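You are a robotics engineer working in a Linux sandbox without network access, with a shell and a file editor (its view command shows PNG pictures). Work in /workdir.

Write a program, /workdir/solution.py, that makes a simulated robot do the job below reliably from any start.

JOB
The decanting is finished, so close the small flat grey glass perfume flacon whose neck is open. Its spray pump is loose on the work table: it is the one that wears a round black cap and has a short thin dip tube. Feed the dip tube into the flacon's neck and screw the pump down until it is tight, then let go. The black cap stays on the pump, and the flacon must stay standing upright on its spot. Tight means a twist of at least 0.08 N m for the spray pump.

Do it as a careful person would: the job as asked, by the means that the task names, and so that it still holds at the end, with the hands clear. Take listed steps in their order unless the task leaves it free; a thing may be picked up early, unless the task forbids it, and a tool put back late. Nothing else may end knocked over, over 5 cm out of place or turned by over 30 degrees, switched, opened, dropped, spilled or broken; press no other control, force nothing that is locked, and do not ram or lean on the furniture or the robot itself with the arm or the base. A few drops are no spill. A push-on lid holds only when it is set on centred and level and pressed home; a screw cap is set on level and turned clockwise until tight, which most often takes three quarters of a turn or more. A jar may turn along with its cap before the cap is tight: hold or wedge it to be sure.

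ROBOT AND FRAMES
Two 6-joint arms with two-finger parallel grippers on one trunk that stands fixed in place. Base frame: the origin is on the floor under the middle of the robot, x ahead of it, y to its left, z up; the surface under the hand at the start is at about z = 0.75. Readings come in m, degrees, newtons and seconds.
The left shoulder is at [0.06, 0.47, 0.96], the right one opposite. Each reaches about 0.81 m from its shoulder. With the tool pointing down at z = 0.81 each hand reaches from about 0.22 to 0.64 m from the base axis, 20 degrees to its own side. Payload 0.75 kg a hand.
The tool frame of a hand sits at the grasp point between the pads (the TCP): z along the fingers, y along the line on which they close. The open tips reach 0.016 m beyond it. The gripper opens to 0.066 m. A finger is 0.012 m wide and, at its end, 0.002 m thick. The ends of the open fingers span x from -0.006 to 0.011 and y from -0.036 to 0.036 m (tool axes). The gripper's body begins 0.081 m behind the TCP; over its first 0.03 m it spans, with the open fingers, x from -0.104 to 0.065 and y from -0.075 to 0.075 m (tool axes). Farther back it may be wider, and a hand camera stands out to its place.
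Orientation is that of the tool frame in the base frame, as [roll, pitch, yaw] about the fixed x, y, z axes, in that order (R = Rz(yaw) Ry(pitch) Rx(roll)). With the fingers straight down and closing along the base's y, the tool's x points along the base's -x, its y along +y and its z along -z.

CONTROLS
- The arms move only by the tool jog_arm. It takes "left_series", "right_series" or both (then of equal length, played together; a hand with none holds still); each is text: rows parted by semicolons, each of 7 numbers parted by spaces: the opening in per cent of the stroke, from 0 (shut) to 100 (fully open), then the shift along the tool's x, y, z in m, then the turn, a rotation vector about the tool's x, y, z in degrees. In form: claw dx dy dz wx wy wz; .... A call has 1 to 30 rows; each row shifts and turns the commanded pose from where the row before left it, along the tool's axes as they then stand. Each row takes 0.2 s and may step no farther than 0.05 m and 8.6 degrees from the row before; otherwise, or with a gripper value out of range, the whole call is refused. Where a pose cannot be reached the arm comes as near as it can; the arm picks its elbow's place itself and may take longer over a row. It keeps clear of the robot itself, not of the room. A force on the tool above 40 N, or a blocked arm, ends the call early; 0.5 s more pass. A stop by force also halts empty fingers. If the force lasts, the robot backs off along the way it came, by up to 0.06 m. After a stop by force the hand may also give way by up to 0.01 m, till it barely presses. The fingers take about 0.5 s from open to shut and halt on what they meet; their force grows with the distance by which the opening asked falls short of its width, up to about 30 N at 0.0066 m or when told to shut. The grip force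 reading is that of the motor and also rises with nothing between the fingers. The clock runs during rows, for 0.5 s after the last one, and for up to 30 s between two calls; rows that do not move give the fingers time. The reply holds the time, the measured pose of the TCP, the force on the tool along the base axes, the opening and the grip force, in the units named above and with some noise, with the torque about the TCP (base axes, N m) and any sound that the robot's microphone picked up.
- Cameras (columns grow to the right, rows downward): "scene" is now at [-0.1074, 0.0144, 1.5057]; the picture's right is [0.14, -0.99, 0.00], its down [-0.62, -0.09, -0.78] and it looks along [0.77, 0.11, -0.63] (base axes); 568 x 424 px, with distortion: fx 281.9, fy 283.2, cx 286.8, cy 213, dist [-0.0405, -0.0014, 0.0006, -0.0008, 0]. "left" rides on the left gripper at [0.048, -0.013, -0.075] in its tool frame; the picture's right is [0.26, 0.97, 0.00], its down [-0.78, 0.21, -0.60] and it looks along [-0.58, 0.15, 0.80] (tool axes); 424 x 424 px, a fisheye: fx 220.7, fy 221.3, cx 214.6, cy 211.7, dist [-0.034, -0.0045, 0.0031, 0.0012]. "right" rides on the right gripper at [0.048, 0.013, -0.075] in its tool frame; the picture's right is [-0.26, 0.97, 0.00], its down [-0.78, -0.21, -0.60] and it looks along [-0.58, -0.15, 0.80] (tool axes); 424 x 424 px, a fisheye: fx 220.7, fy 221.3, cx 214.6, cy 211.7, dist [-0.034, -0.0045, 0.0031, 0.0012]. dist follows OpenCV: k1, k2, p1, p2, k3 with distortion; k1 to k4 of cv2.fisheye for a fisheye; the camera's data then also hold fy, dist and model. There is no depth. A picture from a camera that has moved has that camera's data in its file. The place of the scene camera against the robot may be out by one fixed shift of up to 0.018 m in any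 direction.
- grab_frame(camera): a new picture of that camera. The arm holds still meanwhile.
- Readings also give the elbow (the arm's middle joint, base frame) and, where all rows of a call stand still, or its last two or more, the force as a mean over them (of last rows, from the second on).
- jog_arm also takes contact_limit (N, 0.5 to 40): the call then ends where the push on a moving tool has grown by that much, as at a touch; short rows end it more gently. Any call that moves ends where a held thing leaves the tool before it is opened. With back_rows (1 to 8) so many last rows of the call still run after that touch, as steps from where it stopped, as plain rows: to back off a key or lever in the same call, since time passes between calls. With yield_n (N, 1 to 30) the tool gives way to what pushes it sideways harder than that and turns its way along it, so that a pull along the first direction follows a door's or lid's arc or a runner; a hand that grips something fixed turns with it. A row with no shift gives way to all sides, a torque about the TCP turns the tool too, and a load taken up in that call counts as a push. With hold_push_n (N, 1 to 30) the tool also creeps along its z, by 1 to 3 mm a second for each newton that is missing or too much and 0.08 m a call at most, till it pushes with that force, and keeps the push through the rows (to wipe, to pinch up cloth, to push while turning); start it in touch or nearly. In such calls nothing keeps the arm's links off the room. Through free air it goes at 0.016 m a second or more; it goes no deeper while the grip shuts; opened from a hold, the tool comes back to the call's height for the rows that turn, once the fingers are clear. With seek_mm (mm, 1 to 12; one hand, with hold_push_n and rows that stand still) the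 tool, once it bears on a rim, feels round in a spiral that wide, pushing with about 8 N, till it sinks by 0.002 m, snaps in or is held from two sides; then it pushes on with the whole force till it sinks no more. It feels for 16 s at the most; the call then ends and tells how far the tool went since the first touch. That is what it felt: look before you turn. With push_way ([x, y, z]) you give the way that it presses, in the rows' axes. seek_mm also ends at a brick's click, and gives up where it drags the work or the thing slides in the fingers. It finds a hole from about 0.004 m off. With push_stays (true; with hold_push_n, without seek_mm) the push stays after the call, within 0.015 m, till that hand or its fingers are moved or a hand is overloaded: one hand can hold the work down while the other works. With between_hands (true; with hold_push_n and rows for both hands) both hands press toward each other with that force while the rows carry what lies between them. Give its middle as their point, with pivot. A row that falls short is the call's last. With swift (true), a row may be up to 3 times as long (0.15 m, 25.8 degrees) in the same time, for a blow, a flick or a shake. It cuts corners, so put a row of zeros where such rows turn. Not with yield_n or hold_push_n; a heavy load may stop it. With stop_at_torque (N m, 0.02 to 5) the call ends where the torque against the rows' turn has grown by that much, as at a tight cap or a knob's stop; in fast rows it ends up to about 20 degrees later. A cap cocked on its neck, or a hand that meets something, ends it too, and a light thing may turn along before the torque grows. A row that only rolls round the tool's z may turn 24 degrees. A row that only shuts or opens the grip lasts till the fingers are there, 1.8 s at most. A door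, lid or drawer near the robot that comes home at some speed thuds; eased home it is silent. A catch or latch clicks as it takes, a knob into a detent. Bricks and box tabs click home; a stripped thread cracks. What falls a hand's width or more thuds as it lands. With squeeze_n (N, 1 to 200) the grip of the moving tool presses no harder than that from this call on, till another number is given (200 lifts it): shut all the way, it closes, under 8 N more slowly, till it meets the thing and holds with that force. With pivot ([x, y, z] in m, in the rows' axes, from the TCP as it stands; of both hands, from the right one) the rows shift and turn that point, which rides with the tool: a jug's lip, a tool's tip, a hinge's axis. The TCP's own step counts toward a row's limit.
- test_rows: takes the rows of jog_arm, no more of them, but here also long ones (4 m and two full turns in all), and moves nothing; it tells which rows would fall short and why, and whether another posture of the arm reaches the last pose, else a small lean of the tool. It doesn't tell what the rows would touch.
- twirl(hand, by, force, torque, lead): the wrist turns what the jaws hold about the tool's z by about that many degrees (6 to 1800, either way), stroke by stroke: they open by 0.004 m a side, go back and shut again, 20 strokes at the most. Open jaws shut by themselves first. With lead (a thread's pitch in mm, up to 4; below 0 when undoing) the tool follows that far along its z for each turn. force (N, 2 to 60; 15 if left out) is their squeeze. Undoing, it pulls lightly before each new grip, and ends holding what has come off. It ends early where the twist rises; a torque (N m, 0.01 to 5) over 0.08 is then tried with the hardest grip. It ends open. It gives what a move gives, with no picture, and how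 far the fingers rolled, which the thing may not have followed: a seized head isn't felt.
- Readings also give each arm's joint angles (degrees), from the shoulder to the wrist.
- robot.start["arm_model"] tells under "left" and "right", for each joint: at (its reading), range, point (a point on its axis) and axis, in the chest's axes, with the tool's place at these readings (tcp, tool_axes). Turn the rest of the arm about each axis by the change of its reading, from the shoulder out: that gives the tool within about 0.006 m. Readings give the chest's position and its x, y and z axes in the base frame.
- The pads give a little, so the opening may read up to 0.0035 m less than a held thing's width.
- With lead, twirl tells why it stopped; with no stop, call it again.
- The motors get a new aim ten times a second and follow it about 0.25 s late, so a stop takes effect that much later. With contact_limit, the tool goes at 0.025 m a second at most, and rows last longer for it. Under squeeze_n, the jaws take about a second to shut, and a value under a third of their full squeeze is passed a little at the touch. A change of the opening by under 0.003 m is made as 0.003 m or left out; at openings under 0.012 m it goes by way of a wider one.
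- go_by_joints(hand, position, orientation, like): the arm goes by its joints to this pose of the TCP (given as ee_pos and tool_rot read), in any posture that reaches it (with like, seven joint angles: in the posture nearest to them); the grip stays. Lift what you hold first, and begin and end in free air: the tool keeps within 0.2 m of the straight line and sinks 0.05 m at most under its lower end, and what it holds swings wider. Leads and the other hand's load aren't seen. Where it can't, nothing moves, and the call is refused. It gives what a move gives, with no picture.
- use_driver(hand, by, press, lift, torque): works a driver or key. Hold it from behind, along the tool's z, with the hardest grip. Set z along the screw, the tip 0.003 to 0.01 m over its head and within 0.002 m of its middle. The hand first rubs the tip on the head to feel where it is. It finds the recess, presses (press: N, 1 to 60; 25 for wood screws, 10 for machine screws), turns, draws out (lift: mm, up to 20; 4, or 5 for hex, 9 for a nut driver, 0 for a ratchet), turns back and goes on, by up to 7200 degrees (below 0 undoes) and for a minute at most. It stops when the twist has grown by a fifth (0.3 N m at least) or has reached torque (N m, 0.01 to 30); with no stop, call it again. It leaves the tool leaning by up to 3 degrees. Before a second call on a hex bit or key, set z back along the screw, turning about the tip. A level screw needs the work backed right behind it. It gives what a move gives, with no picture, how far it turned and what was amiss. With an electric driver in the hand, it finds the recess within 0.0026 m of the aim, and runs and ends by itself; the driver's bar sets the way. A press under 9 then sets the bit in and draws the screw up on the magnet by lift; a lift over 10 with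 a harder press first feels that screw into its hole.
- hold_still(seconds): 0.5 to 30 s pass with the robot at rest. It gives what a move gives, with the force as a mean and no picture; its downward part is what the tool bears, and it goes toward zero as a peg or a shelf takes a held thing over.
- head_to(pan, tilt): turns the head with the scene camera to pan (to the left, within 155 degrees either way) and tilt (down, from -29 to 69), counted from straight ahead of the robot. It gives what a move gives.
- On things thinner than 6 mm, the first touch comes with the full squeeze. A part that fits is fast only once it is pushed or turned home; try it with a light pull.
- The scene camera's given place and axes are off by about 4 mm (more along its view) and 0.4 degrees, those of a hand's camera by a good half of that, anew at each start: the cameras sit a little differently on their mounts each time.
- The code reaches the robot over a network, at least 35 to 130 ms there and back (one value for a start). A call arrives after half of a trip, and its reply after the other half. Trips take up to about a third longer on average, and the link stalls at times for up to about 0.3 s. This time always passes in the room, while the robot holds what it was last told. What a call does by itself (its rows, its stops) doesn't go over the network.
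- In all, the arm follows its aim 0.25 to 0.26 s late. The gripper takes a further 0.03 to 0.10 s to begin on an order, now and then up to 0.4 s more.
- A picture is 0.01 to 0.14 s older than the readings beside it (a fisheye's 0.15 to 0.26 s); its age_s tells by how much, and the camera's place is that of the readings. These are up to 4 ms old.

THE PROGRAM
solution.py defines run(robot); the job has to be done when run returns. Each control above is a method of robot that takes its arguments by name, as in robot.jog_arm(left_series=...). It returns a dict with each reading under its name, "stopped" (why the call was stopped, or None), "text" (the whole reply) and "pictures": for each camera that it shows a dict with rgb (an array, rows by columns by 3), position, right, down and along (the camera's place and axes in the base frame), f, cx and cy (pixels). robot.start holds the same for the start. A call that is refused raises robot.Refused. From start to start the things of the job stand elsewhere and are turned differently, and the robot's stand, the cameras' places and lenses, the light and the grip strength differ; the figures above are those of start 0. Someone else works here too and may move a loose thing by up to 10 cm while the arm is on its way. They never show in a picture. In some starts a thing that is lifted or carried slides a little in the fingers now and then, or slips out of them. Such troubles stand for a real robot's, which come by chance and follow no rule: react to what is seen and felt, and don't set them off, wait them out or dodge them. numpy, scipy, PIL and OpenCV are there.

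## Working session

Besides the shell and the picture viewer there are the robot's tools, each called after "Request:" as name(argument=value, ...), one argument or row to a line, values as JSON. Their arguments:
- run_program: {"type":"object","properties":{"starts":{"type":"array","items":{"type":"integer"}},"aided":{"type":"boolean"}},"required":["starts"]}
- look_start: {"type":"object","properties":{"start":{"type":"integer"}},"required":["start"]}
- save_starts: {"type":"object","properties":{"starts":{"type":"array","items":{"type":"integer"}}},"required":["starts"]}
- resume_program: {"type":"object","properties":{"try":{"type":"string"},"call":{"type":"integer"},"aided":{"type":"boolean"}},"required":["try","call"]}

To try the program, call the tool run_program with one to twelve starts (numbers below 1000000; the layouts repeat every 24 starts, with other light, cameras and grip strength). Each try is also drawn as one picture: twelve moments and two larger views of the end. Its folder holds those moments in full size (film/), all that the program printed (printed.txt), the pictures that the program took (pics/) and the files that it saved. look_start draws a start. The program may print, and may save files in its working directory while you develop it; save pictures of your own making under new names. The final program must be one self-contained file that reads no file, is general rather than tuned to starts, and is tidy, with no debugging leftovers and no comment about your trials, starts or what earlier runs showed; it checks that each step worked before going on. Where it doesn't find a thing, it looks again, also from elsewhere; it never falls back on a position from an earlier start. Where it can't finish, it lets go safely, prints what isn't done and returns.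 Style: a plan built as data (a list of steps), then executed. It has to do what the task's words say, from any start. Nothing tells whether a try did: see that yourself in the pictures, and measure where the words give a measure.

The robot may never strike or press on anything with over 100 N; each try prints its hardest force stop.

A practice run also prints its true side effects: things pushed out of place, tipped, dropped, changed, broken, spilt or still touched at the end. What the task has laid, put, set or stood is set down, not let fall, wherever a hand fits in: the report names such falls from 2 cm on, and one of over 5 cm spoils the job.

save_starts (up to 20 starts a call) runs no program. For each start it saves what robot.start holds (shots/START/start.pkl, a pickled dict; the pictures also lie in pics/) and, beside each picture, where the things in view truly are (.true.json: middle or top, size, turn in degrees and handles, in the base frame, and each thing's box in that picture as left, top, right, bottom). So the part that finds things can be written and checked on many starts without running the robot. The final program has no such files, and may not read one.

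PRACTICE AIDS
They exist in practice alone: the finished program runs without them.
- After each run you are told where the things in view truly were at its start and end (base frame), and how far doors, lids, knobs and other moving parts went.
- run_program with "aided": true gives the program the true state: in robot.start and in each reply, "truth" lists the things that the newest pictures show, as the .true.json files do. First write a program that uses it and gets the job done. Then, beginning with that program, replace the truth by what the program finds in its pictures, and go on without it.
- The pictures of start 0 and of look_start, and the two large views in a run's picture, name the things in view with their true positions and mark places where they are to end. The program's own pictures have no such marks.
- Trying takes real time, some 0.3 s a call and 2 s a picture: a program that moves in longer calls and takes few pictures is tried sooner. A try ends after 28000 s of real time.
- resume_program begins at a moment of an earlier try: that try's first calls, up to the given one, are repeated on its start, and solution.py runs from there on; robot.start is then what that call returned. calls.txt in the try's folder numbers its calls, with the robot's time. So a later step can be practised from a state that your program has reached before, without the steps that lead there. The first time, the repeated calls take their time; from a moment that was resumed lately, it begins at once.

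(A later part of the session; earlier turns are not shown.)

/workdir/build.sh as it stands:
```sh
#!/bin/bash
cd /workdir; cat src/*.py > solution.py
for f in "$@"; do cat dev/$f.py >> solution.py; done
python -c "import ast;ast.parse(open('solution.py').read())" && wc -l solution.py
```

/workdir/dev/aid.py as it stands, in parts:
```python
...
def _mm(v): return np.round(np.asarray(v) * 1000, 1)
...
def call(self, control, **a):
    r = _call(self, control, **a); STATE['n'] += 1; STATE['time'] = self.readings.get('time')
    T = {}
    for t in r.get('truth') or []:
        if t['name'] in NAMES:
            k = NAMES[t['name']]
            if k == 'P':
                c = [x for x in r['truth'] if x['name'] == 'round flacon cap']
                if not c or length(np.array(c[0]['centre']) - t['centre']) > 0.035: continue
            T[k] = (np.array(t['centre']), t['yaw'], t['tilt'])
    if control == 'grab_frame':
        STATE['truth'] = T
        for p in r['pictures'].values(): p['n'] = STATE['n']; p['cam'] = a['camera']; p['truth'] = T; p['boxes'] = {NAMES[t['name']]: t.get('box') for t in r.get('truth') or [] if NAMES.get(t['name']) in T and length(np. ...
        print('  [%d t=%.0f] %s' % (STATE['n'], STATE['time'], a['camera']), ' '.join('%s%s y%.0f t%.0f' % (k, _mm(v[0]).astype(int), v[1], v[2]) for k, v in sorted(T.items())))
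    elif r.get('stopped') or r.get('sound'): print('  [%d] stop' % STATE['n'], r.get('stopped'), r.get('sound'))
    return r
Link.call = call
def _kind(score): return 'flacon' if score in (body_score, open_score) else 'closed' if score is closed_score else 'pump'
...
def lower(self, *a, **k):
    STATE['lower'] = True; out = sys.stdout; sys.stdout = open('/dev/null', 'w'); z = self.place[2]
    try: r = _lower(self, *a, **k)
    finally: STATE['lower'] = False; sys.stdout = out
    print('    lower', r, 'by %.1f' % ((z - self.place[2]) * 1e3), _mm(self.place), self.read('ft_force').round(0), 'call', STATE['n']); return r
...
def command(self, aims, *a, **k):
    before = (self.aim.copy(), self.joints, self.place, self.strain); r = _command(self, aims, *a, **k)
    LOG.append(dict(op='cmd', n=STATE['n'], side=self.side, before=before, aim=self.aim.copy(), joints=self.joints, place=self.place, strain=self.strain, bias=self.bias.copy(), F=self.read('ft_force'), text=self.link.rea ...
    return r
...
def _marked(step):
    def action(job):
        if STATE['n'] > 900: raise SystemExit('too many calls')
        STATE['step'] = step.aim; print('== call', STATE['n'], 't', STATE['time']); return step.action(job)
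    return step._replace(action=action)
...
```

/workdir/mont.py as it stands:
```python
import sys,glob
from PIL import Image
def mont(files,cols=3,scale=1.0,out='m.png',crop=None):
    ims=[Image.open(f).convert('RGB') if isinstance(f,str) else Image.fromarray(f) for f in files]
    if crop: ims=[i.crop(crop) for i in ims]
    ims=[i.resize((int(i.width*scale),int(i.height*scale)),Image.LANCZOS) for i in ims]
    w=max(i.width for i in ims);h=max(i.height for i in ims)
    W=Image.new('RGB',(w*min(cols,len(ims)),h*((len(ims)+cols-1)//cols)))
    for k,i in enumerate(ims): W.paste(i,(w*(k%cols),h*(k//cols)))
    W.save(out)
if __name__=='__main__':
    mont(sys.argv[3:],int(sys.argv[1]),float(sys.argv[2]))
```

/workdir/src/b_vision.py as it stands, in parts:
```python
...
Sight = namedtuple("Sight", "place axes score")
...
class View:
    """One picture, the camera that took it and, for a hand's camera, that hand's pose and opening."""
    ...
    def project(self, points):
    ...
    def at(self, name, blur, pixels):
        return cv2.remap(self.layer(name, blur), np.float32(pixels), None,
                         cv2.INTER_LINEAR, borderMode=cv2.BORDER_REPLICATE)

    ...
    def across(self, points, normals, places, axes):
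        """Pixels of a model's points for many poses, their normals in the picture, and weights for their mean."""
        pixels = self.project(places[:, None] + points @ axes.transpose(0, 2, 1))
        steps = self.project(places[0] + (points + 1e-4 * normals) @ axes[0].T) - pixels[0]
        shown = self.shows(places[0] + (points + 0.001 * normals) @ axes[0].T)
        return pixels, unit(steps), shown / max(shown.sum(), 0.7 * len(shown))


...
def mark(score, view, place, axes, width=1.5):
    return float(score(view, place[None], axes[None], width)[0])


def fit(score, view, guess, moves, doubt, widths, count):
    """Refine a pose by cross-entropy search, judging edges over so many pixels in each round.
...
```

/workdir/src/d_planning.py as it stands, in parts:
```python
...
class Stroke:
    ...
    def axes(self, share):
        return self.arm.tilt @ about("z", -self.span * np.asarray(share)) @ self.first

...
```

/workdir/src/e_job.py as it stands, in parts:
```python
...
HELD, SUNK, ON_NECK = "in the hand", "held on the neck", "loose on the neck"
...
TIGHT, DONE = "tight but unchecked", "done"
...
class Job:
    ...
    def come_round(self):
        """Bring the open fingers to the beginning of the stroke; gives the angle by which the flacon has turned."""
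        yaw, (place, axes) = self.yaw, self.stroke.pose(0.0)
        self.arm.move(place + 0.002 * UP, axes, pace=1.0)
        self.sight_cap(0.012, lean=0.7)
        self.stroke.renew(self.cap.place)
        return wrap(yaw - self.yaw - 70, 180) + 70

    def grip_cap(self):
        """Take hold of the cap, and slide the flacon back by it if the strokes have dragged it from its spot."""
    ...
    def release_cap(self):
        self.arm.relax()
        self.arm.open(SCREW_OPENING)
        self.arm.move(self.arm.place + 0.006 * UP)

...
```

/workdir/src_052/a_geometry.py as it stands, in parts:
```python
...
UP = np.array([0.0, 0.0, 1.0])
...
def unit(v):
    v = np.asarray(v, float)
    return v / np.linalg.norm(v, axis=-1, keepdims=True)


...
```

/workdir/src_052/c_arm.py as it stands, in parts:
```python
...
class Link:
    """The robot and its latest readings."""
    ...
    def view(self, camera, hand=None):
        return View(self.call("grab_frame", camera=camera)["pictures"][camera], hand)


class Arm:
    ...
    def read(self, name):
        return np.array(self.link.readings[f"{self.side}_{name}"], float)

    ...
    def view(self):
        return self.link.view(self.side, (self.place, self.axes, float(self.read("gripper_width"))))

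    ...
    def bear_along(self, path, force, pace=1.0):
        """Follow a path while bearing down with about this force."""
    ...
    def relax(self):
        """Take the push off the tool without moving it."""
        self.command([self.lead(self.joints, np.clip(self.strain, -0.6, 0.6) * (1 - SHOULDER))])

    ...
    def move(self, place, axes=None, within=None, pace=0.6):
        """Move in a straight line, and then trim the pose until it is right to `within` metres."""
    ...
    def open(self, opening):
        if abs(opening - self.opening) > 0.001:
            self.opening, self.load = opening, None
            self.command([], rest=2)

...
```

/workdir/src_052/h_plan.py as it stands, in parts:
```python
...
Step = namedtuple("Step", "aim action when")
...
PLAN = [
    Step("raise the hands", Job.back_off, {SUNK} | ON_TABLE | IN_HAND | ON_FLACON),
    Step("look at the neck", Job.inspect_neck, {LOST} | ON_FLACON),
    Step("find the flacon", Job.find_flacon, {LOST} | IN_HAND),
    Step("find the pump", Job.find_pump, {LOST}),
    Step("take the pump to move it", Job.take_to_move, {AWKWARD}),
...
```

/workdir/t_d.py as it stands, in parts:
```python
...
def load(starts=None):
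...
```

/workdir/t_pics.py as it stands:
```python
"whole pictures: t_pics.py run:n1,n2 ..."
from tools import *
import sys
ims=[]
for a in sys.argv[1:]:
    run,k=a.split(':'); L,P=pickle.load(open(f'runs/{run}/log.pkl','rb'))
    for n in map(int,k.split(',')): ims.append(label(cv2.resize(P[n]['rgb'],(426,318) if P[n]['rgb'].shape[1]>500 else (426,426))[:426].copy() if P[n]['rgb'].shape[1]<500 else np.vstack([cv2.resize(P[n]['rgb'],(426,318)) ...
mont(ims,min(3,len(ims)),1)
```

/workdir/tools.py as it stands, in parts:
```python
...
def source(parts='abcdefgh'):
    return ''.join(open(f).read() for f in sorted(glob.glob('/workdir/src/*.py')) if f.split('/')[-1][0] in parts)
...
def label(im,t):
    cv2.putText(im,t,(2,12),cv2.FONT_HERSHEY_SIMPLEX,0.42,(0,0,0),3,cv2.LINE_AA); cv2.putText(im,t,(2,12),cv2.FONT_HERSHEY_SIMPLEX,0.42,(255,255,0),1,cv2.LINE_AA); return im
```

```bash
cd /workdir; grep -h "\] stop" runs/0[3-5]*/debug.txt | sed 's/\[[0-9]*\]//' | cut -c1-120 | sort | uniq -c | sort -rn | head -20; grep -n "press the cap home" -A120 runs/054_start51/debug.txt | grep -vE "relax|seek closed|capped|closed " | cut -c1-170 | head -80; grep -l "overcap" runs/*/printed.txt | head; cat runs/054_start51/printed.txt | tail -5 | cut -c1-300
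```

```text
     20    stop stopped in row 3 (right hand): the torque grew by the amount asked; the commanded pose is now the measured one N
      3    stop stopped in row 2 (right hand): the torque grew by the amount asked; the commanded pose is now the measured one N
      2    stop stopped in row 5 (right hand): the held thing left the tool; the commanded pose is now the measured one None
      2    stop stopped in row 4 (right hand): the torque grew by the amount asked; the commanded pose is now the measured one N
      1    stop stopped in row 8 (right hand): the torque grew by the amount asked; the commanded pose is now the measured one N
      1    stop stopped in row 7 (right hand): the torque grew by the amount asked; the commanded pose is now the measured one N
      1    stop stopped in row 6 (left hand): the held thing left the tool; the commanded pose is now the measured one None
      1    stop stopped in row 5 (right hand): the force on the tool passed its limit at 44 N (the readings are from after the s
      1    stop stopped in row 5 (left hand): the held thing left the tool; the commanded pose is now the measured one None
      1    stop stopped in row 5 (left hand): the force on the tool passed its limit at 40 N (the readings are from after the st
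      1    stop stopped in row 4 (right hand): the force on the tool passed its limit at 46 N (the readings are from after the s
      1    stop stopped in row 27 (left hand): the force on the tool passed its limit at 40 N (the readings are from after the s
      1    stop stopped in row 12 (left hand): the held thing left the tool; the commanded pose is now the measured one None
      1    stop stopped in row 1 (left hand): the held thing left the tool; the commanded pose is now the measured one None
485:press the cap home on the pump
486-== call 385 t 541.8
487-    move left to [445.7  79.  812.2] miss [ 0.7 -0.4 -0.1] F [ 20. -20.  -6.] call 387
489-    shut ('left', 0.0202, 20.9, array([0.4464, 0.0771, 0.8122]), array([ 10.8, -10.6,   0.1]))
490-    move left to [446.4  77.1 830.2] miss [ 0.4 -0.4 -2.5] F [-2.  1. -9.] call 390
491-    lower True by 15.8 [447.8  75.8 811.9] [-18.  19.   6.] call 408
492-    bear_along [447.8  75.8 811.9] [-18.  19.   6.] -> [447.8  76.  811.8] [-11.  11.  15.] strain [ 0.1  2.2  2.6 -1.6  0.8  0. ] call 409
494-    move left to [447.8  75.5 818.3] miss [ 1.  -1.1 -2.6] F [ 10. -10.  -7.] call 412
495-    move left to [445.7  79.  814.2] miss [ 1.9 -1.8  2.7] F [-20.  19.   1.] call 413
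496-  [414 t=571] left C[444  67 810] y-81 t0 F[444  67 776] y-128 t0
500-    come_round 0.5
501-screw the pump down
502-== call 414 t 570.8
503-    move left to [448.   76.3 812.7] miss [ 0.7 -0.5 -0.2] F [-20.  19.   1.] call 415
505-    shut ('left', 0.0202, 21.1, array([0.4507, 0.0741, 0.8144]), array([ 1.1, -0.3,  0. ]))
506-    bear_along [450.7  74.1 814.4] [ 1. -0.  0.] -> [450.6  74.4 813.9] [-5.  4. 13.] strain [-0.1  1.9  2.3 -1.   0.6  0. ] call 418
507-    bear_along [450.6  74.4 813.9] [-5.  4. 13.] -> [443.3  67.3 811.8] [ 12. -14.   2.] strain [-0.9 -0.1  2.2 -1.4  0.4 -2.6] call 420
509-    move left to [443.5  67.2 818.1] miss [ 0.3  0.3 -4.6] F [ 3. -3. -9.] call 423
510-    twist turned 0 push 12 (150, 0.6)
511-    move left to [448.   76.3 814.7] miss [-1.7  1.   0.5] F [ 10. -11.  -6.] call 424
512-  [425 t=592] left C[445  66 810] y133 t0 F[445  65 776] y-126 t0
516-    come_round -2.7
517-    move left to [449.5  75.  812.4] miss [-0.8 -1.3  0.6] F [ 5. -4.  4.] call 430
519-    shut ('left', 0.0202, 20.9, array([0.4487, 0.0745, 0.8127]), array([ 4.8, -2.8, -0.4]))
520-    bear_along [448.7  74.5 812.7] [ 5. -3. -0.] -> [448.7  74.7 811.6] [ 6. -8. 16.] strain [ 0.1  2.   1.7 -1.4  0.2 -0. ] call 433
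521-    bear_along [448.7  74.7 811.6] [ 6. -8. 16.] -> [443.8  70.5 811.4] [ 21. -19.   4.] strain [ 0.7 -0.2  3.3  0.6 -1.  -2.2] call 435
523-    move left to [444.3  70.  818.8] miss [ 0.3 -0.5 -2. ] F [-4.  4. -9.] call 438
524-    twist turned 153 push 12 (150, 0.6)
525-    move left to [449.5  75.  814.4] miss [-0.1  0.7 -2.7] F [-5.  4.  2.] call 439
526-  [440 t=617] left C[445  67 810] y-14 t0 F[445  67 776] y-126 t0
530-    come_round 1.1
531-    move left to [449.5  76.1 812.6] miss [ 0.4 -0.4  1.2] F [ 19. -17.  -3.] call 445
533-    shut ('left', 0.0203, 21.3, array([0.4507, 0.0755, 0.8142]), array([ 1.3, -1.7, -0.1]))
534-    bear_along [450.7  75.5 814.2] [ 1. -2. -0.] -> [450.6  75.8 813.7] [-0. -0. 13.] strain [-0.1  1.9  2.3 -0.9  0.7  0. ] call 448
535-    bear_along [450.6  75.8 813.7] [-0. -0. 13.] -> [445.3  68.4 812.6] [ 18. -20.   6.] strain [-1.   0.2  2.6 -0.3  1.  -2.6] call 449
537-    move left to [445.6  68.2 819.1] miss [ 1.  -1.  -1.5] F [-2.  1. -6.] call 452
538-    twist turned 302 push 12 (np.float64(128.32513710729967), 0.6)
539-    move left to [449.5  76.1 814.6] miss [ 1.3 -1.   3.6] F [ 7. -8. -5.] call 453
540-  [454 t=640] left C[446  67 810] y-144 t0 F[445  67 776] y-127 t0
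544-    come_round -0.2
545-tighten the pump
546-== call 454 t 640.0
547-    move left to [449.7  76.8 812.2] miss [-0.2 -0.5 -0.9] F [ 3. -2.  4.] call 456
549-    shut ('left', 0.0205, 20.9, array([0.4494, 0.0761, 0.8118]), array([-4.6,  5. , -0.4]))
550-    bear_along [449.4  76.1 811.8] [-5.  5. -0.] -> [449.7  76.1 811.5] [ 3. -3. 19.] strain [-0.1  2.   2.2 -1.  -0.6 -0. ] call 459
551-    bear_along [449.7  76.1 811.5] [ 3. -3. 19.] -> [450.7  71.3 811.5] [-15.  15.  13.] strain [ 0.3  1.8  2.3 -1.5  0.3 -5.3] call 460
553-    move left to [450.7  71.1 817.7] miss [ 0.1  0.1 -5.2] F [ 2. -3. -9.] call 463
554-    twist turned 430 push 12 (56, 3.0, 0)
555-    move left to [449.7  76.8 814.2] miss [ 1.7 -0.2 -1.2] F [ 19. -19.  -6.] call 464
556-  [465 t=654] left C[448  66 810] y155 t0 F[448  66 776] y-177 t0
560-    come_round 51.3
561-lift test
562-== call 465 t 653.7
563-    move left to [452.2  74.5 813.5] miss [ 0.4 -0.8  0. ] F [ 2. -2.  3.] call 467
565-    shut ('left', 0.0204, 21.5, array([0.4526, 0.0737, 0.8134]), array([-7.9,  7.6, -0.3]))
566-    move left to [446.   78.2 813.4] miss [ 2.4 -0.7 -0.2] F [ 22. -21.  -2.] call 470
567-  [471 t=660] left C[444  69 810] y155 t1 F[444  69 776] y-178 t1
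568-    move left to [448.4  77.5 825.2] miss [ 0.3 -1.5 -0.3] F [ 2. -2. -8.] call 472
569-  [473 t=661] left C[444  68 822] y155 t1 F[444  68 776] y-178 t0
570-TEST lifted [ 0.3 -1.5 11.7] OFF 0.822 0.776
571-    move left to [448.4  77.5 813.2] miss [ 1.9 -1.7  6.5] F [-3.  2.  9.] call 474
573-    move left to [450.7  75.9 825.8] miss [ 0.4  0.3 -2.1] F [ 5. -5. -6.] call 477
574-let go
575-== call 477 t 665.9
577-== call 480 t 669.6
578-  [483 t=674] left C[447  67 819] y162 t4 F[445  68 776] y-178 t0
582-done: the pump is tight on the flacon
done: the pump is tight on the flacon
```

```bash
cd /workdir; python - <<'E'
s=open('/workdir/dev/aid.py').read()
s=s.replace("""    return r
Link.call = call""","""    odd = [l for l in r.get('text', '').split('\\n') if l and not l.startswith(('left_', 'right_', 'time:', 'chest', 'head', 'truth'))]
    if odd and control != 'grab_frame': print('  [%d] TEXT' % STATE['n'], ' | '.join(odd)[:300], [k for k in r if not k.startswith(('left_', 'right_'))])
    return r
Link.call = call""")
open('/workdir/dev/aid.py','w').write(s)
E
cat > dev/exp12.py <<'E'

def latched(job, up=0.006):
    arm = job.arm; start = arm.place; arm.relax()
    arm.move(start + up * UP); arm.view(); t = STATE['truth']
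    ok = t['C'][0][2] - t['F'][0][2] < 0.0355
    print('TEST lifted', _mm(arm.place - start), 'LATCHED' if ok else 'OFF', t['C'][0][2], t['F'][0][2])
    arm.lower(0.012, line=(start, arm.axes)); return ok
def presses(job):
    arm = job.arm
    for force in (15, 20, 25, 30):
        job.grip_cap(); print('TEST force', force)
        arm.bear_along([], force); arm.command([], rest=3); arm.view()
        ok = latched(job); job.release_cap(); job.come_round()
        if ok: break
    job.state = DONE
PLAN[:] = [PLAN[0], [s for s in PLAN if s.aim == 'bring the fingers round the cap'][0], _marked(Step('presses', presses, {ON_NECK}))]
E
./build.sh aid exp12
```

```text
1795 solution.py
```

Request:
resume_program(
  try="054_start51",
  call=307,
  aided=true,
)

```text
start 51: the program ran to its end; ended at 483 s after 51 calls; force stops 0; side effects: none; picture: runs/055_start51/film.png
truly, at the start (base frame, m): small perfume flacon middle [0.439, 0.066, 0.776], turned -93.0 degrees; toner cap middle [0.601, -0.214, 0.918], turned 178.0 degrees; round flacon cap middle [0.481, 0.058, 0.76], turned -164.0 degrees; flacon cap middle [0.583, -0.021, 0.764], turned 84.0 degrees; flacon cap middle [0.579, -0.129, 0.764], turned 93.0 degrees; toner bottle middle [0.601, -0.214, 0.835], turned 178.0 degrees; test tube middle [0.596, 0.117, 0.832], turned 90.0 degrees; test tube middle [0.603, 0.217, 0.832], turned 90.0 degrees; sample cap middle [0.633, -0.189, 0.815], turned 90.0 degrees; test tube middle [0.602, 0.192, 0.832], turned 90.0 degrees; test tube middle [0.6, 0.167, 0.832], turned 90.0 degrees; dropper cap middle [0.646, 0.05, 0.806], turned 125.0 degrees; test tube middle [0.598, 0.142, 0.832], turned 90.0 degrees; green perfume flacon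 middle [0.631, -0.126, 0.764], turned 93.0 degrees; black perfume flacon middle [0.636, -0.027, 0.764], turned 84.0 degrees; white-capped sample tube middle [0.633, -0.189, 0.781], turned 90.0 degrees
truly, at the end (base frame, m): small perfume flacon middle [0.437, 0.068, 0.776], turned -152.0 degrees; round flacon cap middle [0.437, 0.067, 0.81], turned -43.0 degrees; test tube middle [0.596, 0.117, 0.832], turned 90.0 degrees; test tube middle [0.598, 0.142, 0.832], turned 90.0 degrees; flacon cap middle [0.583, -0.021, 0.764], turned 84.0 degrees; test tube middle [0.6, 0.167, 0.832], turned 90.0 degrees; test tube rack middle [0.613, 0.154, 0.786], turned 86.0 degrees; wide sample cap middle [0.627, 0.14, 0.82], turned 90.0 degrees; gold-capped sample vial middle [0.627, 0.14, 0.787], turned 90.0 degrees; test tube middle [0.602, 0.192, 0.832], turned 90.0 degrees; dropper cap middle [0.646, 0.05, 0.806], turned 125.0 degrees; dropper bottle middle [0.646, 0.05, 0.785], turned 125.0 degrees; test tube middle [0.603, 0.217, 0.832], turned 90.0 degrees; square sample cap middle [0.631, 0.19, 0.842], turned 86.0 degrees; black perfume flacon middle [0.636, -0.027, 0.764], turned 84.0 degrees; black overcap middle [0.668, 0.138, 0.759], turned 83.0 degrees
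done: the pump is tight on the flacon
```

```bash
cd /workdir; grep -A200 "^presses" runs/055_start51/debug.txt | grep -vE "relax|seek closed|capped|closed " | cut -c1-220 | head -80
```

```text
presses
== call 23 t 461.4
  [24] TEXT left joints allow a turn about the tool's z of: [250.0, -90.0] ['stopped', 'text', 'time', "left joints allow a turn about the tool's z of", 'chest position', 'chest axes', 'head pan, tilt', 'truth', 'picture
  [25] TEXT left joints allow a turn about the tool's z of: [250.0, -90.0] ['stopped', 'text', 'time', "left joints allow a turn about the tool's z of", 'chest position', 'chest axes', 'head pan, tilt', 'truth', 'picture
  [26] TEXT left joints allow a turn about the tool's z of: [250.0, -90.0] ['stopped', 'text', 'time', "left joints allow a turn about the tool's z of", 'chest position', 'chest axes', 'head pan, tilt', 'truth', 'picture
  [27] TEXT left joints allow a turn about the tool's z of: [250.0, -90.0] ['stopped', 'text', 'time', "left joints allow a turn about the tool's z of", 'chest position', 'chest axes', 'head pan, tilt', 'truth', 'picture
  [28] TEXT left joints allow a turn about the tool's z of: [250.0, -90.0] ['stopped', 'text', 'time', "left joints allow a turn about the tool's z of", 'chest position', 'chest axes', 'head pan, tilt', 'truth', 'picture
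    move left to [445.   79.1 812. ] miss [-0.   0.1 -1.1] F [ 16. -18.  -5.] call 28
  [29] TEXT left joints allow a turn about the tool's z of: [250.0, -90.0] ['stopped', 'text', 'time', "left joints allow a turn about the tool's z of", 'chest position', 'chest axes', 'head pan, tilt', 'truth', 'picture
  [30] TEXT left joints allow a turn about the tool's z of: [250.0, -90.0] ['stopped', 'text', 'time', "left joints allow a turn about the tool's z of", 'chest position', 'chest axes', 'head pan, tilt', 'truth', 'picture
    shut ('left', 0.0224, 20.9, array([0.4447, 0.0797, 0.8099]), array([-0.7, -0.5,  0.8]))
TEST force 15
  [31] TEXT left joints allow a turn about the tool's z of: [250.0, -90.0] ['stopped', 'text', 'time', "left joints allow a turn about the tool's z of", 'chest position', 'chest axes', 'head pan, tilt', 'truth', 'picture
    bear_along [444.7  79.7 809.9] [-1. -0.  1.] -> [444.3  79.8 807.2] [ 1. -2. 15.] strain [-0.1  2.3  0.9  1.5  5.6  0. ] call 31
  [32] TEXT left joints allow a turn about the tool's z of: [250.0, -90.0] ['stopped', 'text', 'time', "left joints allow a turn about the tool's z of", 'chest position', 'chest axes', 'head pan, tilt', 'truth', 'picture
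  [33 t=471] left C[436  69 810] y-44 t1 F[436  69 776] y-153 t1
  [34] TEXT left joints allow a turn about the tool's z of: [250.0, -90.0] ['stopped', 'text', 'time', "left joints allow a turn about the tool's z of", 'chest position', 'chest axes', 'head pan, tilt', 'truth', 'picture
  [35] TEXT left joints allow a turn about the tool's z of: [250.0, -90.0] ['stopped', 'text', 'time', "left joints allow a turn about the tool's z of", 'chest position', 'chest axes', 'head pan, tilt', 'truth', 'picture
    move left to [444.1  80.  813.1] miss [-1.3  1.2 -5.8] F [ 0.  1. -7.] call 35
  [36 t=473] left C[435  71 810] y-43 t1 F[435  70 776] y-152 t1
TEST lifted [-1.3  1.2  0.2] LATCHED 0.81 0.776
    lower True by 0.9 [444.9  79.2 806.4] [ 3. -3. 14.] call 41
  [42] TEXT left joints allow a turn about the tool's z of: [250.0, -90.0] ['stopped', 'text', 'time', "left joints allow a turn about the tool's z of", 'chest position', 'chest axes', 'head pan, tilt', 'truth', 'picture
  [43] TEXT left joints allow a turn about the tool's z of: [250.0, -90.0] ['stopped', 'text', 'time', "left joints allow a turn about the tool's z of", 'chest position', 'chest axes', 'head pan, tilt', 'truth', 'picture
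  [44] TEXT left joints allow a turn about the tool's z of: [250.0, -90.0] ['stopped', 'text', 'time', "left joints allow a turn about the tool's z of", 'chest position', 'chest axes', 'head pan, tilt', 'truth', 'picture
    move left to [444.5  79.9 812. ] miss [-1.6  0.6 -6.1] F [-3.  3. -7.] call 44
  [45] TEXT left joints allow a turn about the tool's z of: [250.0, -90.0] ['stopped', 'text', 'time', "left joints allow a turn about the tool's z of", 'chest position', 'chest axes', 'head pan, tilt', 'truth', 'picture
    move left to [445.   79.1 814. ] miss [-0.2  0.2 -2. ] F [-3.  4. -8.] call 45
  [46 t=482] left C[437  67 810] y-43 t0 F[437  68 776] y-152 t0
    come_round 22.9
done: the pump is tight on the flacon
```

```bash
cd /workdir; sed -i "s/('left_', 'right_', 'time:', 'chest', 'head', 'truth')/('left', 'right', 'time:', 'chest', 'head', 'truth')/; s/, \[k for k in r if not k.startswith(('left_', 'right_'))\])/)/" dev/aid.py; grep -n TEXT dev/aid.py; cat > solution.py <<'E'
def run(robot):
    r = robot.grab_frame(camera='left')
    print([(t['name'], t['centre'], t['tilt']) for t in r.get('truth', []) if t['name'] in ('small perfume flacon','round flacon cap','spray pump')])
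E
```

```text
26:    if odd and control != 'grab_frame': print('  [%d] TEXT' % STATE['n'], ' | '.join(odd)[:300])
```

Request:
resume_program(
  try="054_start51",
  call=307,
  aided=true,
)

```text
start 51: the program ran to its end; ended at 428 s after 1 calls; force stops 0; side effects: none; picture: runs/056_start51/film.png
truly, at the start (base frame, m): small perfume flacon middle [0.439, 0.066, 0.776], turned -93.0 degrees; toner cap middle [0.601, -0.214, 0.918], turned 178.0 degrees; round flacon cap middle [0.481, 0.058, 0.76], turned -164.0 degrees; flacon cap middle [0.583, -0.021, 0.764], turned 84.0 degrees; flacon cap middle [0.579, -0.129, 0.764], turned 93.0 degrees; toner bottle middle [0.601, -0.214, 0.835], turned 178.0 degrees; test tube middle [0.596, 0.117, 0.832], turned 90.0 degrees; test tube middle [0.603, 0.217, 0.832], turned 90.0 degrees; sample cap middle [0.633, -0.189, 0.815], turned 90.0 degrees; test tube middle [0.602, 0.192, 0.832], turned 90.0 degrees; test tube middle [0.6, 0.167, 0.832], turned 90.0 degrees; dropper cap middle [0.646, 0.05, 0.806], turned 125.0 degrees; test tube middle [0.598, 0.142, 0.832], turned 90.0 degrees; green perfume flacon middle [0.631, -0.126, 0.764], turned 93.0 degrees; black perfume flacon middle [0.636, -0.027, 0.764], turned 84.0 degrees; white-capped sample tube middle [0.633, -0.189, 0.781], turned 90.0 degrees
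truly, at the end (base frame, m): small perfume flacon middle [0.441, 0.069, 0.776], turned -128.0 degrees; round flacon cap middle [0.441, 0.069, 0.81], turned -24.0 degrees; test tube middle [0.596, 0.117, 0.832], turned 90.0 degrees; test tube middle [0.598, 0.142, 0.832], turned 90.0 degrees; flacon cap middle [0.583, -0.021, 0.764], turned 84.0 degrees; test tube middle [0.6, 0.167, 0.832], turned 90.0 degrees; test tube rack middle [0.613, 0.154, 0.786], turned 86.0 degrees; wide sample cap middle [0.627, 0.14, 0.82], turned 90.0 degrees; gold-capped sample vial middle [0.627, 0.14, 0.787], turned 90.0 degrees; test tube middle [0.602, 0.192, 0.832], turned 90.0 degrees; dropper cap middle [0.646, 0.05, 0.806], turned 125.0 degrees; dropper bottle middle [0.646, 0.05, 0.785], turned 125.0 degrees; test tube middle [0.603, 0.217, 0.832], turned 90.0 degrees; black perfume flacon middle [0.636, -0.027, 0.764], turned 84.0 degrees; black overcap middle [0.668, 0.138, 0.759], turned 83.0 degrees; flacon cap middle [0.579, -0.129, 0.764], turned 93.0 degrees
[('small perfume flacon', [0.441, 0.069, 0.776], 0), ('round flacon cap', [0.441, 0.069, 0.81], 0)]
```

```bash
cd /workdir; cat > dev/exp12.py <<'E'

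def latched(job, up=0.005):
    arm = job.arm; start = arm.place; arm.relax()
    arm.move(start + up * UP, within=0.001); arm.view(); t = STATE['truth']
    ok = t['C'][0][2] - t['F'][0][2] < 0.0355
    print('TEST lifted', _mm(arm.place - start), 'LATCHED' if ok else 'OFF', t['C'][0][2], t['F'][0][2])
    arm.lower(0.012, line=(start, arm.axes)); return ok
def presses(job):
    arm = job.arm
    for force in (0, 15, 22, 30):
        job.grip_cap(); print('TEST force', force)
        if force: arm.bear_along([], force); arm.command([], rest=3); arm.view()
        ok = latched(job); job.release_cap(); job.come_round()
        if ok: break
    job.state = DONE
PLAN[:] = [PLAN[0], [s for s in PLAN if s.aim == 'bring the fingers round the cap'][0], _marked(Step('presses', presses, {ON_NECK}))]
E
./build.sh aid exp12
```

```text
1795 solution.py
```

Request:
resume_program(
  try="054_start51",
  call=380,
  aided=true,
)

```text
start 51: the program ran to its end; ended at 637 s after 101 calls; force stops 0; side effects: none; picture: runs/057_start51/film.png
truly, at the start (base frame, m): small perfume flacon middle [0.439, 0.066, 0.776], turned -93.0 degrees; toner cap middle [0.601, -0.214, 0.918], turned 178.0 degrees; round flacon cap middle [0.481, 0.058, 0.76], turned -164.0 degrees; flacon cap middle [0.583, -0.021, 0.764], turned 84.0 degrees; flacon cap middle [0.579, -0.129, 0.764], turned 93.0 degrees; toner bottle middle [0.601, -0.214, 0.835], turned 178.0 degrees; test tube middle [0.596, 0.117, 0.832], turned 90.0 degrees; test tube middle [0.603, 0.217, 0.832], turned 90.0 degrees; sample cap middle [0.633, -0.189, 0.815], turned 90.0 degrees; test tube middle [0.602, 0.192, 0.832], turned 90.0 degrees; test tube middle [0.6, 0.167, 0.832],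 turned 90.0 degrees; dropper cap middle [0.646, 0.05, 0.806], turned 125.0 degrees; test tube middle [0.598, 0.142, 0.832], turned 90.0 degrees; green perfume flacon middle [0.631, -0.126, 0.764], turned 93.0 degrees; black perfume flacon middle [0.636, -0.027, 0.764], turned 84.0 degrees; white-capped sample tube middle [0.633, -0.189, 0.781], turned 90.0 degrees
truly, at the end (base frame, m): small perfume flacon middle [0.44, 0.071, 0.776], turned -154.0 degrees; round flacon cap middle [0.44, 0.071, 0.81], turned -100.0 degrees; test tube middle [0.596, 0.117, 0.832], turned 90.0 degrees; test tube middle [0.598, 0.142, 0.832], turned 90.0 degrees; flacon cap middle [0.583, -0.021, 0.764], turned 84.0 degrees; test tube middle [0.6, 0.167, 0.832], turned 90.0 degrees; test tube rack middle [0.613, 0.154, 0.786], turned 86.0 degrees; wide sample cap middle [0.627, 0.14, 0.82], turned 90.0 degrees; gold-capped sample vial middle [0.627, 0.14, 0.787], turned 90.0 degrees; test tube middle [0.602, 0.192, 0.832], turned 90.0 degrees; dropper cap middle [0.646, 0.05, 0.806], turned 125.0 degrees; dropper bottle middle [0.646, 0.05, 0.785], turned 125.0 degrees; test tube middle [0.603, 0.217, 0.832], turned 90.0 degrees; black perfume flacon middle [0.636, -0.027, 0.764], turned 84.0 degrees; black overcap middle [0.668, 0.138, 0.759], turned 83.0 degrees; flacon cap middle [0.579, -0.129, 0.764], turned 93.0 degrees
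done: the pump is tight on the flacon
```

```bash
cd /workdir; grep -A200 "^presses" runs/057_start51/debug.txt | grep -vE "relax|seek closed|capped|closed " | cut -c1-220 | head -80
```

```text
presses
== call 26 t 570.3
    move left to [446.3  79.2 811.5] miss [ 0.2 -0.6  0.6] F [ 14. -15.  -5.] call 29
    shut ('left', 0.0203, 20.8, array([0.447 , 0.0787, 0.8126]), array([-10.2,  10. ,  -0.3]))
TEST force 0
    move left to [447.   78.7 817.6] miss [ 0.4 -0.8  1.3] F [ 6. -7. -7.] call 37
  [38 t=582] left C[442  68 816] y-78 t0 F[442  69 776] y-128 t0
TEST lifted [ 0.4 -0.8  6.3] OFF 0.816 0.776
    lower True by 6.9 [447.5  78.2 812. ] [-4.  2. 14.] call 45
    move left to [447.4  77.8 818. ] miss [-0.7  0.1 -2.8] F [-6.  6. -7.] call 48
    move left to [446.3  79.2 813.5] miss [ 0.9 -0.8  0.7] F [ 19. -19.  -3.] call 49
  [50 t=594] left C[442  69 810] y-81 t0 F[442  69 776] y-127 t0
    come_round -0.5
    move left to [445.9  79.  811.1] miss [0.2 0.2 0.9] F [-4.  3. -9.] call 52
    shut ('left', 0.0203, 21.3, array([0.4467, 0.0786, 0.8125]), array([-8.4,  8.7,  0.3]))
TEST force 15
    bear_along [446.7  78.6 812.5] [-8.  9.  0.] -> [446.4  79.2 811.6] [ 5. -6. 19.] strain [-0.1  2.2  2.3  1.7  1.4  0. ] call 55
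  [57 t=601] left C[441  70 810] y-80 t2 F[441  70 776] y-127 t1
    move left to [446.4  79.3 816.5] miss [ 0.5 -0.3  0.1] F [-8.  7. -6.] call 60
  [61 t=604] left C[442  70 815] y-80 t2 F[442  70 776] y-127 t0
TEST lifted [ 0.5 -0.3  5.1] OFF 0.815 0.776
    lower True by 5.1 [447.2  78.6 811.5] [ 1. -1. 16.] call 67
    move left to [446.6  78.  817.4] miss [-0.4  1.2 -4.5] F [-4.  4. -6.] call 70
    move left to [445.9  79.  813.1] miss [ 0.7 -0.   0.2] F [ 17. -17.  -2.] call 71
  [72 t=614] left C[442  70 810] y-82 t0 F[442  70 776] y-127 t0
    come_round 0.1
    move left to [446.1  79.7 812.1] miss [ 0.1  0.5 -0.3] F [ 11. -11.  -7.] call 74
    shut ('left', 0.0222, 21.2, array([0.4458, 0.0815, 0.8105]), array([-5.3,  6.3,  0.9]))
TEST force 22
    bear_along [445.8  81.5 810.5] [-5.  6.  1.] -> [444.8  82.1 806.4] [-0.  1. 22.] strain [-0.2  2.5  3.3  1.3  1.2  0.5] call 77
  [79 t=621] left C[439  72 810] y-100 t0 F[439  72 776] y-153 t0
    move left to [444.8  82.1 811.2] miss [-0.3 -0.8  1.1] F [-2.  4. -9.] call 85
  [86 t=628] left C[439  72 817] y-100 t0 F[439  72 783] y-153 t0
TEST lifted [-0.3 -0.8  6.1] LATCHED 0.817 0.783
    lower True by 6.3 [446.   80.8 806. ] [-1.  3. 15.] call 91
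    move left to [446.   80.8 811.9] miss [-0.9  1.8 -6.1] F [-0.  0. -7.] call 94
    move left to [446.1  79.7 814.1] miss [-0.5  1.1 -3.2] F [ 2. -3. -8.] call 95
  [96 t=637] left C[440  71 810] y-100 t0 F[440  71 776] y-154 t0
    come_round 25.8
done: the pump is tight on the flacon
```

```bash
cd /workdir; export OMP_NUM_THREADS=1; python t_pics.py 057_start51:50,57,79,86; ls runs/057_start51/film; python - <<'E'
from PIL import Image
import glob
a=Image.open('/workdir/m.png'); print(a.size)
E
```

```text
00_428s.png
01_451s.png
02_475s.png
03_475s.png
04_501s.png
05_527s.png
06_537s.png
07_568s.png
08_599s.png
09_599s.png
10_631s.png
11_637s.png
(1278, 852)
```

View /workdir/m.png

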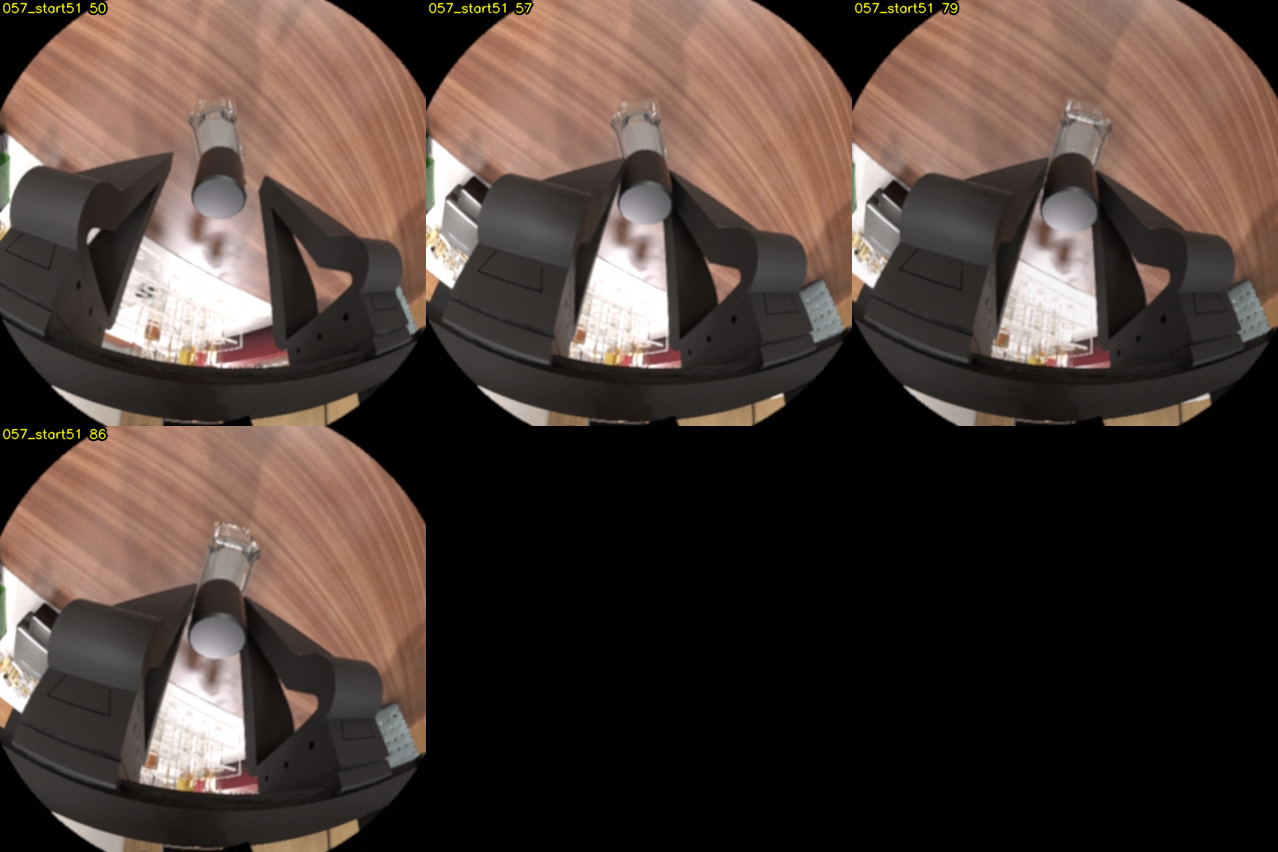

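```bash
cd /workdir; export OMP_NUM_THREADS=1; cat t_finger.py | head -30; cat > t_f2.py <<'E'
from tools import *
exec(source('ab'))
ims=[]
for i in (0,3,7,101,105,110):
    st=pickle.load(open(f'shots/{i}/start.pkl','rb'))
    for side in ('left','right'):
        p=st['pictures'][side]; v=View(p); place=np.array(st[side+'_ee_pos']); axes=Rotation.from_euler('xyz',st[side+'_tool_rot'],degrees=True).as_matrix()
        if i==0: print(side,(v.eye-place)@axes, st[side+'_gripper_width'],p['f'],p['cx'],p['cy'])
        im=cv2.resize(np.array(p['rgb']),None,fx=2,fy=2,interpolation=cv2.INTER_CUBIC)
        for s in (1,-1):
            for q in ([0.011,s*0.033,0.016],[-0.006,s*0.033,0.016],[0.006,s*.033,0.016],[0.011,s*0.033,-0.02]):
                cv2.circle(im,tuple(int(x) for x in v.project(place+axes@q)*2+1),2,(0,255,0),-1)
        ims.append(label(np.ascontiguousarray(im[240:540,110:740]),f'{i} {side}'))
mont(ims[:8],2,1)
E
python t_f2.py
```

```text
from tools import *
exec(source('ab'))
L=pickle.load(open('runs/018_start1/log.pkl','rb'))
ims=[]
for k in (2,):
    h,q,qc,p,R,d,T=L[k]; v=View(d); print(h,R.T@(v.eye-p))
    for x in (0.006,0.015):
        y=np.arange(-0.09,0.09,0.00025); z=np.arange(0.03,-0.10,-0.00025)
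        Z,Y=np.meshgrid(z,y,indexing='ij'); g=p+np.stack([np.full_like(Y,x),Y,Z],-1)@R.T
        uv=v.project(g).astype(np.float32); im=cv2.remap(d['rgb'],uv[...,0],uv[...,1],cv2.INTER_CUBIC)
        im=(255*(im/255.)**0.55).astype(np.uint8)
        im[::40]=(0,255,0); im[:,::40]=(0,255,0); im[120]=(255,0,0); im[:,360]=(255,0,0)
        ims.append(im)
mont(ims,2,1)
left [ 0.0476 -0.0127 -0.0743] 0.066 220.7 214.6 211.7
right [ 0.0483  0.0125 -0.0747] 0.066 220.7 214.6 211.7
```

View /workdir/m.png

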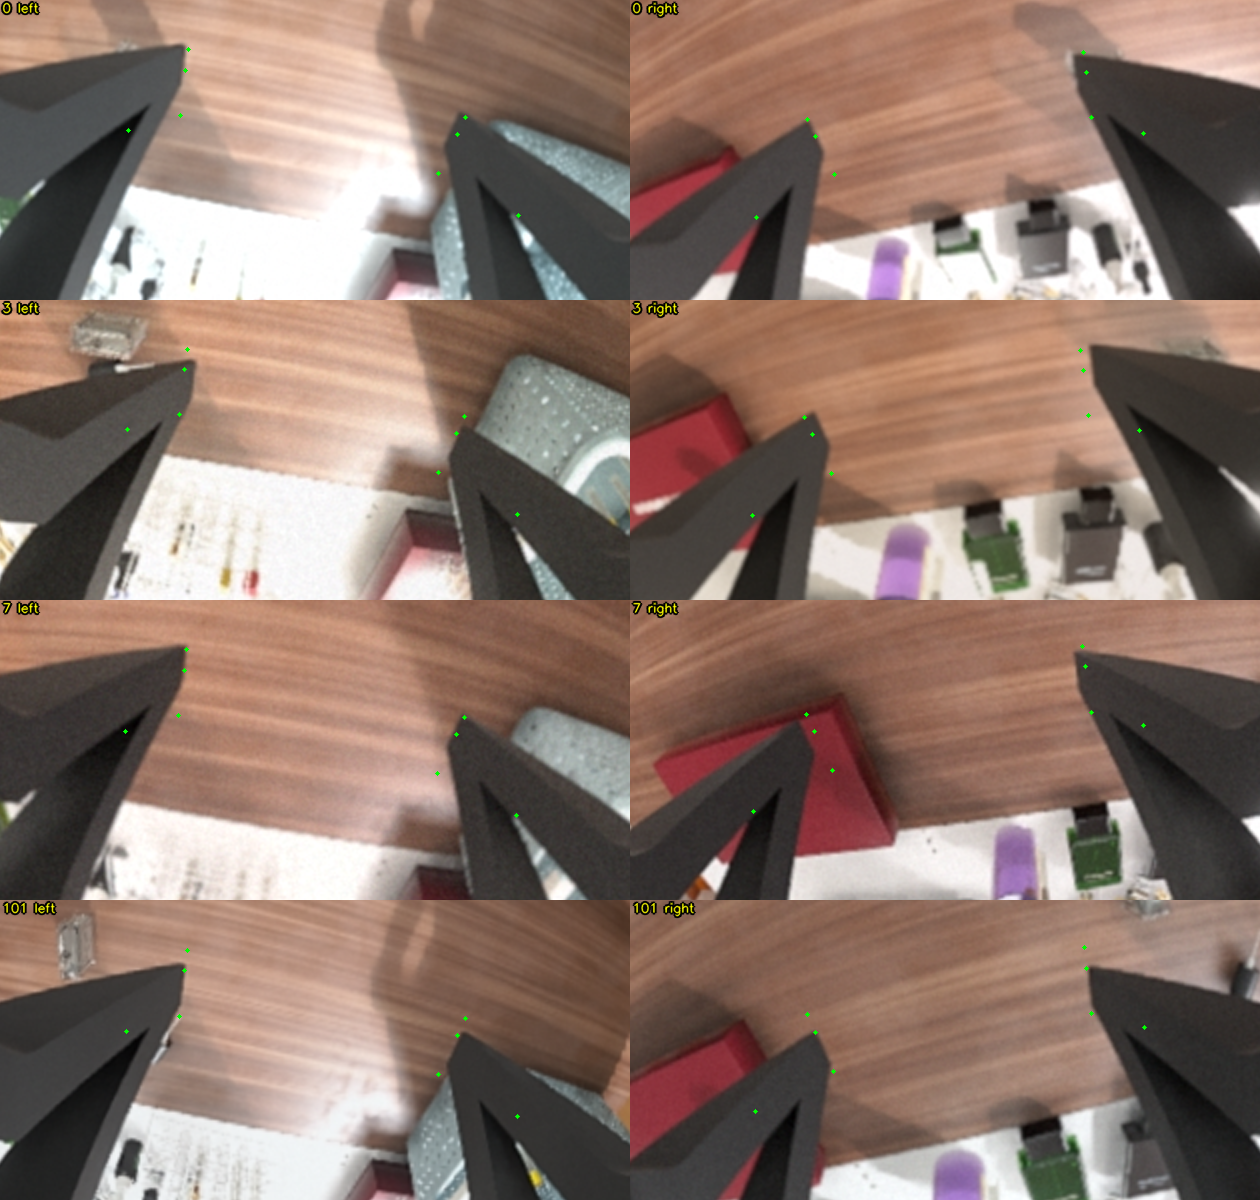

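```bash
cd /workdir; export OMP_NUM_THREADS=1; cat > t_f3.py <<'E'
from tools import *
import sys,time
from scipy.optimize import minimize
exec(source('ab'))
D=[]
for i in list(range(24))+list(range(100,120)):
    st=pickle.load(open(f'shots/{i}/start.pkl','rb'))
    for side in ('left','right'):
        p=st['pictures'][side]; place=np.array(st[side+'_ee_pos']); axes=Rotation.from_euler('xyz',st[side+'_tool_rot'],degrees=True).as_matrix()
        D.append((i,side,View(p),place,axes))
def model(th):
    xa,xb,xc,xd,yd,ya=th*1e-3
    c=np.array([[xd,0.033+yd,-0.008],[xa,0.033+ya,0.016],[xa,0.033,0.016],[xb,0.033,0.016],[xc,0.033,-0.02]])
    P=[];T=[]
    for s in (1,-1):
        k=c*[1,s,1]
        for a,b,n in ((0,1,12),(2,3,4),(3,4,14)):
            t=(np.arange(n)+0.5)/n; t=0.08+0.84*t if n>4 else 0.2+0.6*t
            P.append(k[a]+t[:,None]*(k[b]-k[a])); T.append(np.tile(s*(k[b]-k[a]),(n,1)))
    return np.vstack(P),np.vstack(T)
def mk(th):
    P,T=model(th)
    def score(view,places,axes,width):
        eye=(view.eye-places[0])@axes[0]; N=unit(np.cross(T,P-eye))*SG
        px,n,w=view.across(P,N,places,axes)
        return np.tanh((view.at('red',0.6*width,px+n*width)-view.at('red',0.6*width,px-n*width))/0.8).mean(1)
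    return score
SG=1
th=np.array([8.5,1.0,-9,12,13,1.0])
_,_,v,pl,ax=D[0]
if mark(mk(th),v,pl,ax,5)<0: SG=-1
print('SG',SG)
def fitall(th):
    sc=mk(th); out=[]
    for i,side,v,pl,ax in D:
        s=fit(sc,v,Sight(pl,ax,0),np.diag([0.004]*3+[0]*3),3,[7,6,5,4,3,3,2,2,1.5,1.5,1.0,1.0],200); out.append((s.place,s.score))
    return out
for it in range(5):
    t0=time.time(); out=fitall(th); E=np.array([(d[3]-o[0])@d[4] for d,o in zip(D,out)]); S=np.array([o[1] for o in out])
    M=E*np.array([[1,1 if d[1]=='left' else -1,1] for d in D]); print(it,th.round(2),'mean',(M.mean(0)*1e3).round(2),'sd',(M.std(0)*1e3).round(2),'score',S.mean().round(3),S.min().round(2),'%.2fs'%((time.time()-t0)/len(D)))
    mean=M.mean(0); E0=E-mean*np.array([[1,1 if d[1]=='left' else -1,1] for d in D])
    if it<4:
        f=lambda t:-np.mean([mark(mk(t),d[2],d[3]-d[4]@e,d[4],1.5) for d,e in zip(D[::2]+D[1::4],list(E0[::2])+list(E0[1::4]))])
        th=minimize(f,th,method='Powell',options=dict(xtol=0.03,ftol=1e-4,maxfev=400)).x
pickle.dump((th,E,S),open('fing.pkl','wb'))
A=np.array([[0.26,0.97,0],[-0.78,0.21,-0.6],[-0.58,0.15,0.8]]); print('in camera axes sd',((M@A.T).std(0)*1e3).round(2),'max',(np.abs(M@A.T).max(0)*1e3).round(1))
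ims=[]; P,T=model(th)
for k in list(np.argsort(S)[:5])+[0,7,12]:
    i,side,v,pl,ax=D[k]; im=cv2.resize(np.array(v.picture['rgb']),None,fx=2,fy=2,interpolation=cv2.INTER_CUBIC)
    for q in v.project(out[k][0]+P@ax.T): cv2.circle(im,tuple(int(x) for x in q*2+1),1,(0,255,0),-1)
    ims.append(label(np.ascontiguousarray(im[240:540,110:740]),f'{i} {side} {S[k]:.2f} {(E[k]*1e3).round(1)}'))
mont(ims,2,1)
E
python t_f3.py
```

```text
SG -1
0 [ 8.5  1.  -9.  12.  13.   1. ] mean [-0.23  0.33 -1.98] sd [2.1  1.44 2.46] score 0.46 0.35 0.03s
1 [ 9.45 -0.97 -8.05 13.16 13.63 -0.6 ] mean [ 0.01  0.39 -0.1 ] sd [2.08 1.43 2.41] score 0.513 0.37 0.01s
2 [ 9.46 -0.97 -8.04 13.16 13.7  -0.62] mean [ 0.01  0.39 -0.08] sd [2.08 1.43 2.41] score 0.513 0.36 0.01s
3 [ 9.44 -0.99 -7.96 13.13 13.85 -0.58] mean [ 0.03  0.39 -0.1 ] sd [2.08 1.42 2.4 ] score 0.513 0.36 0.01s
4 [ 9.4  -1.05 -7.94 12.88 14.52 -0.47] mean [ 0.01  0.39 -0.13] sd [2.08 1.42 2.39] score 0.513 0.36 0.01s
in camera axes sd [1.36 1.67 2.74] max [ 5.5  4.  10.1]
```

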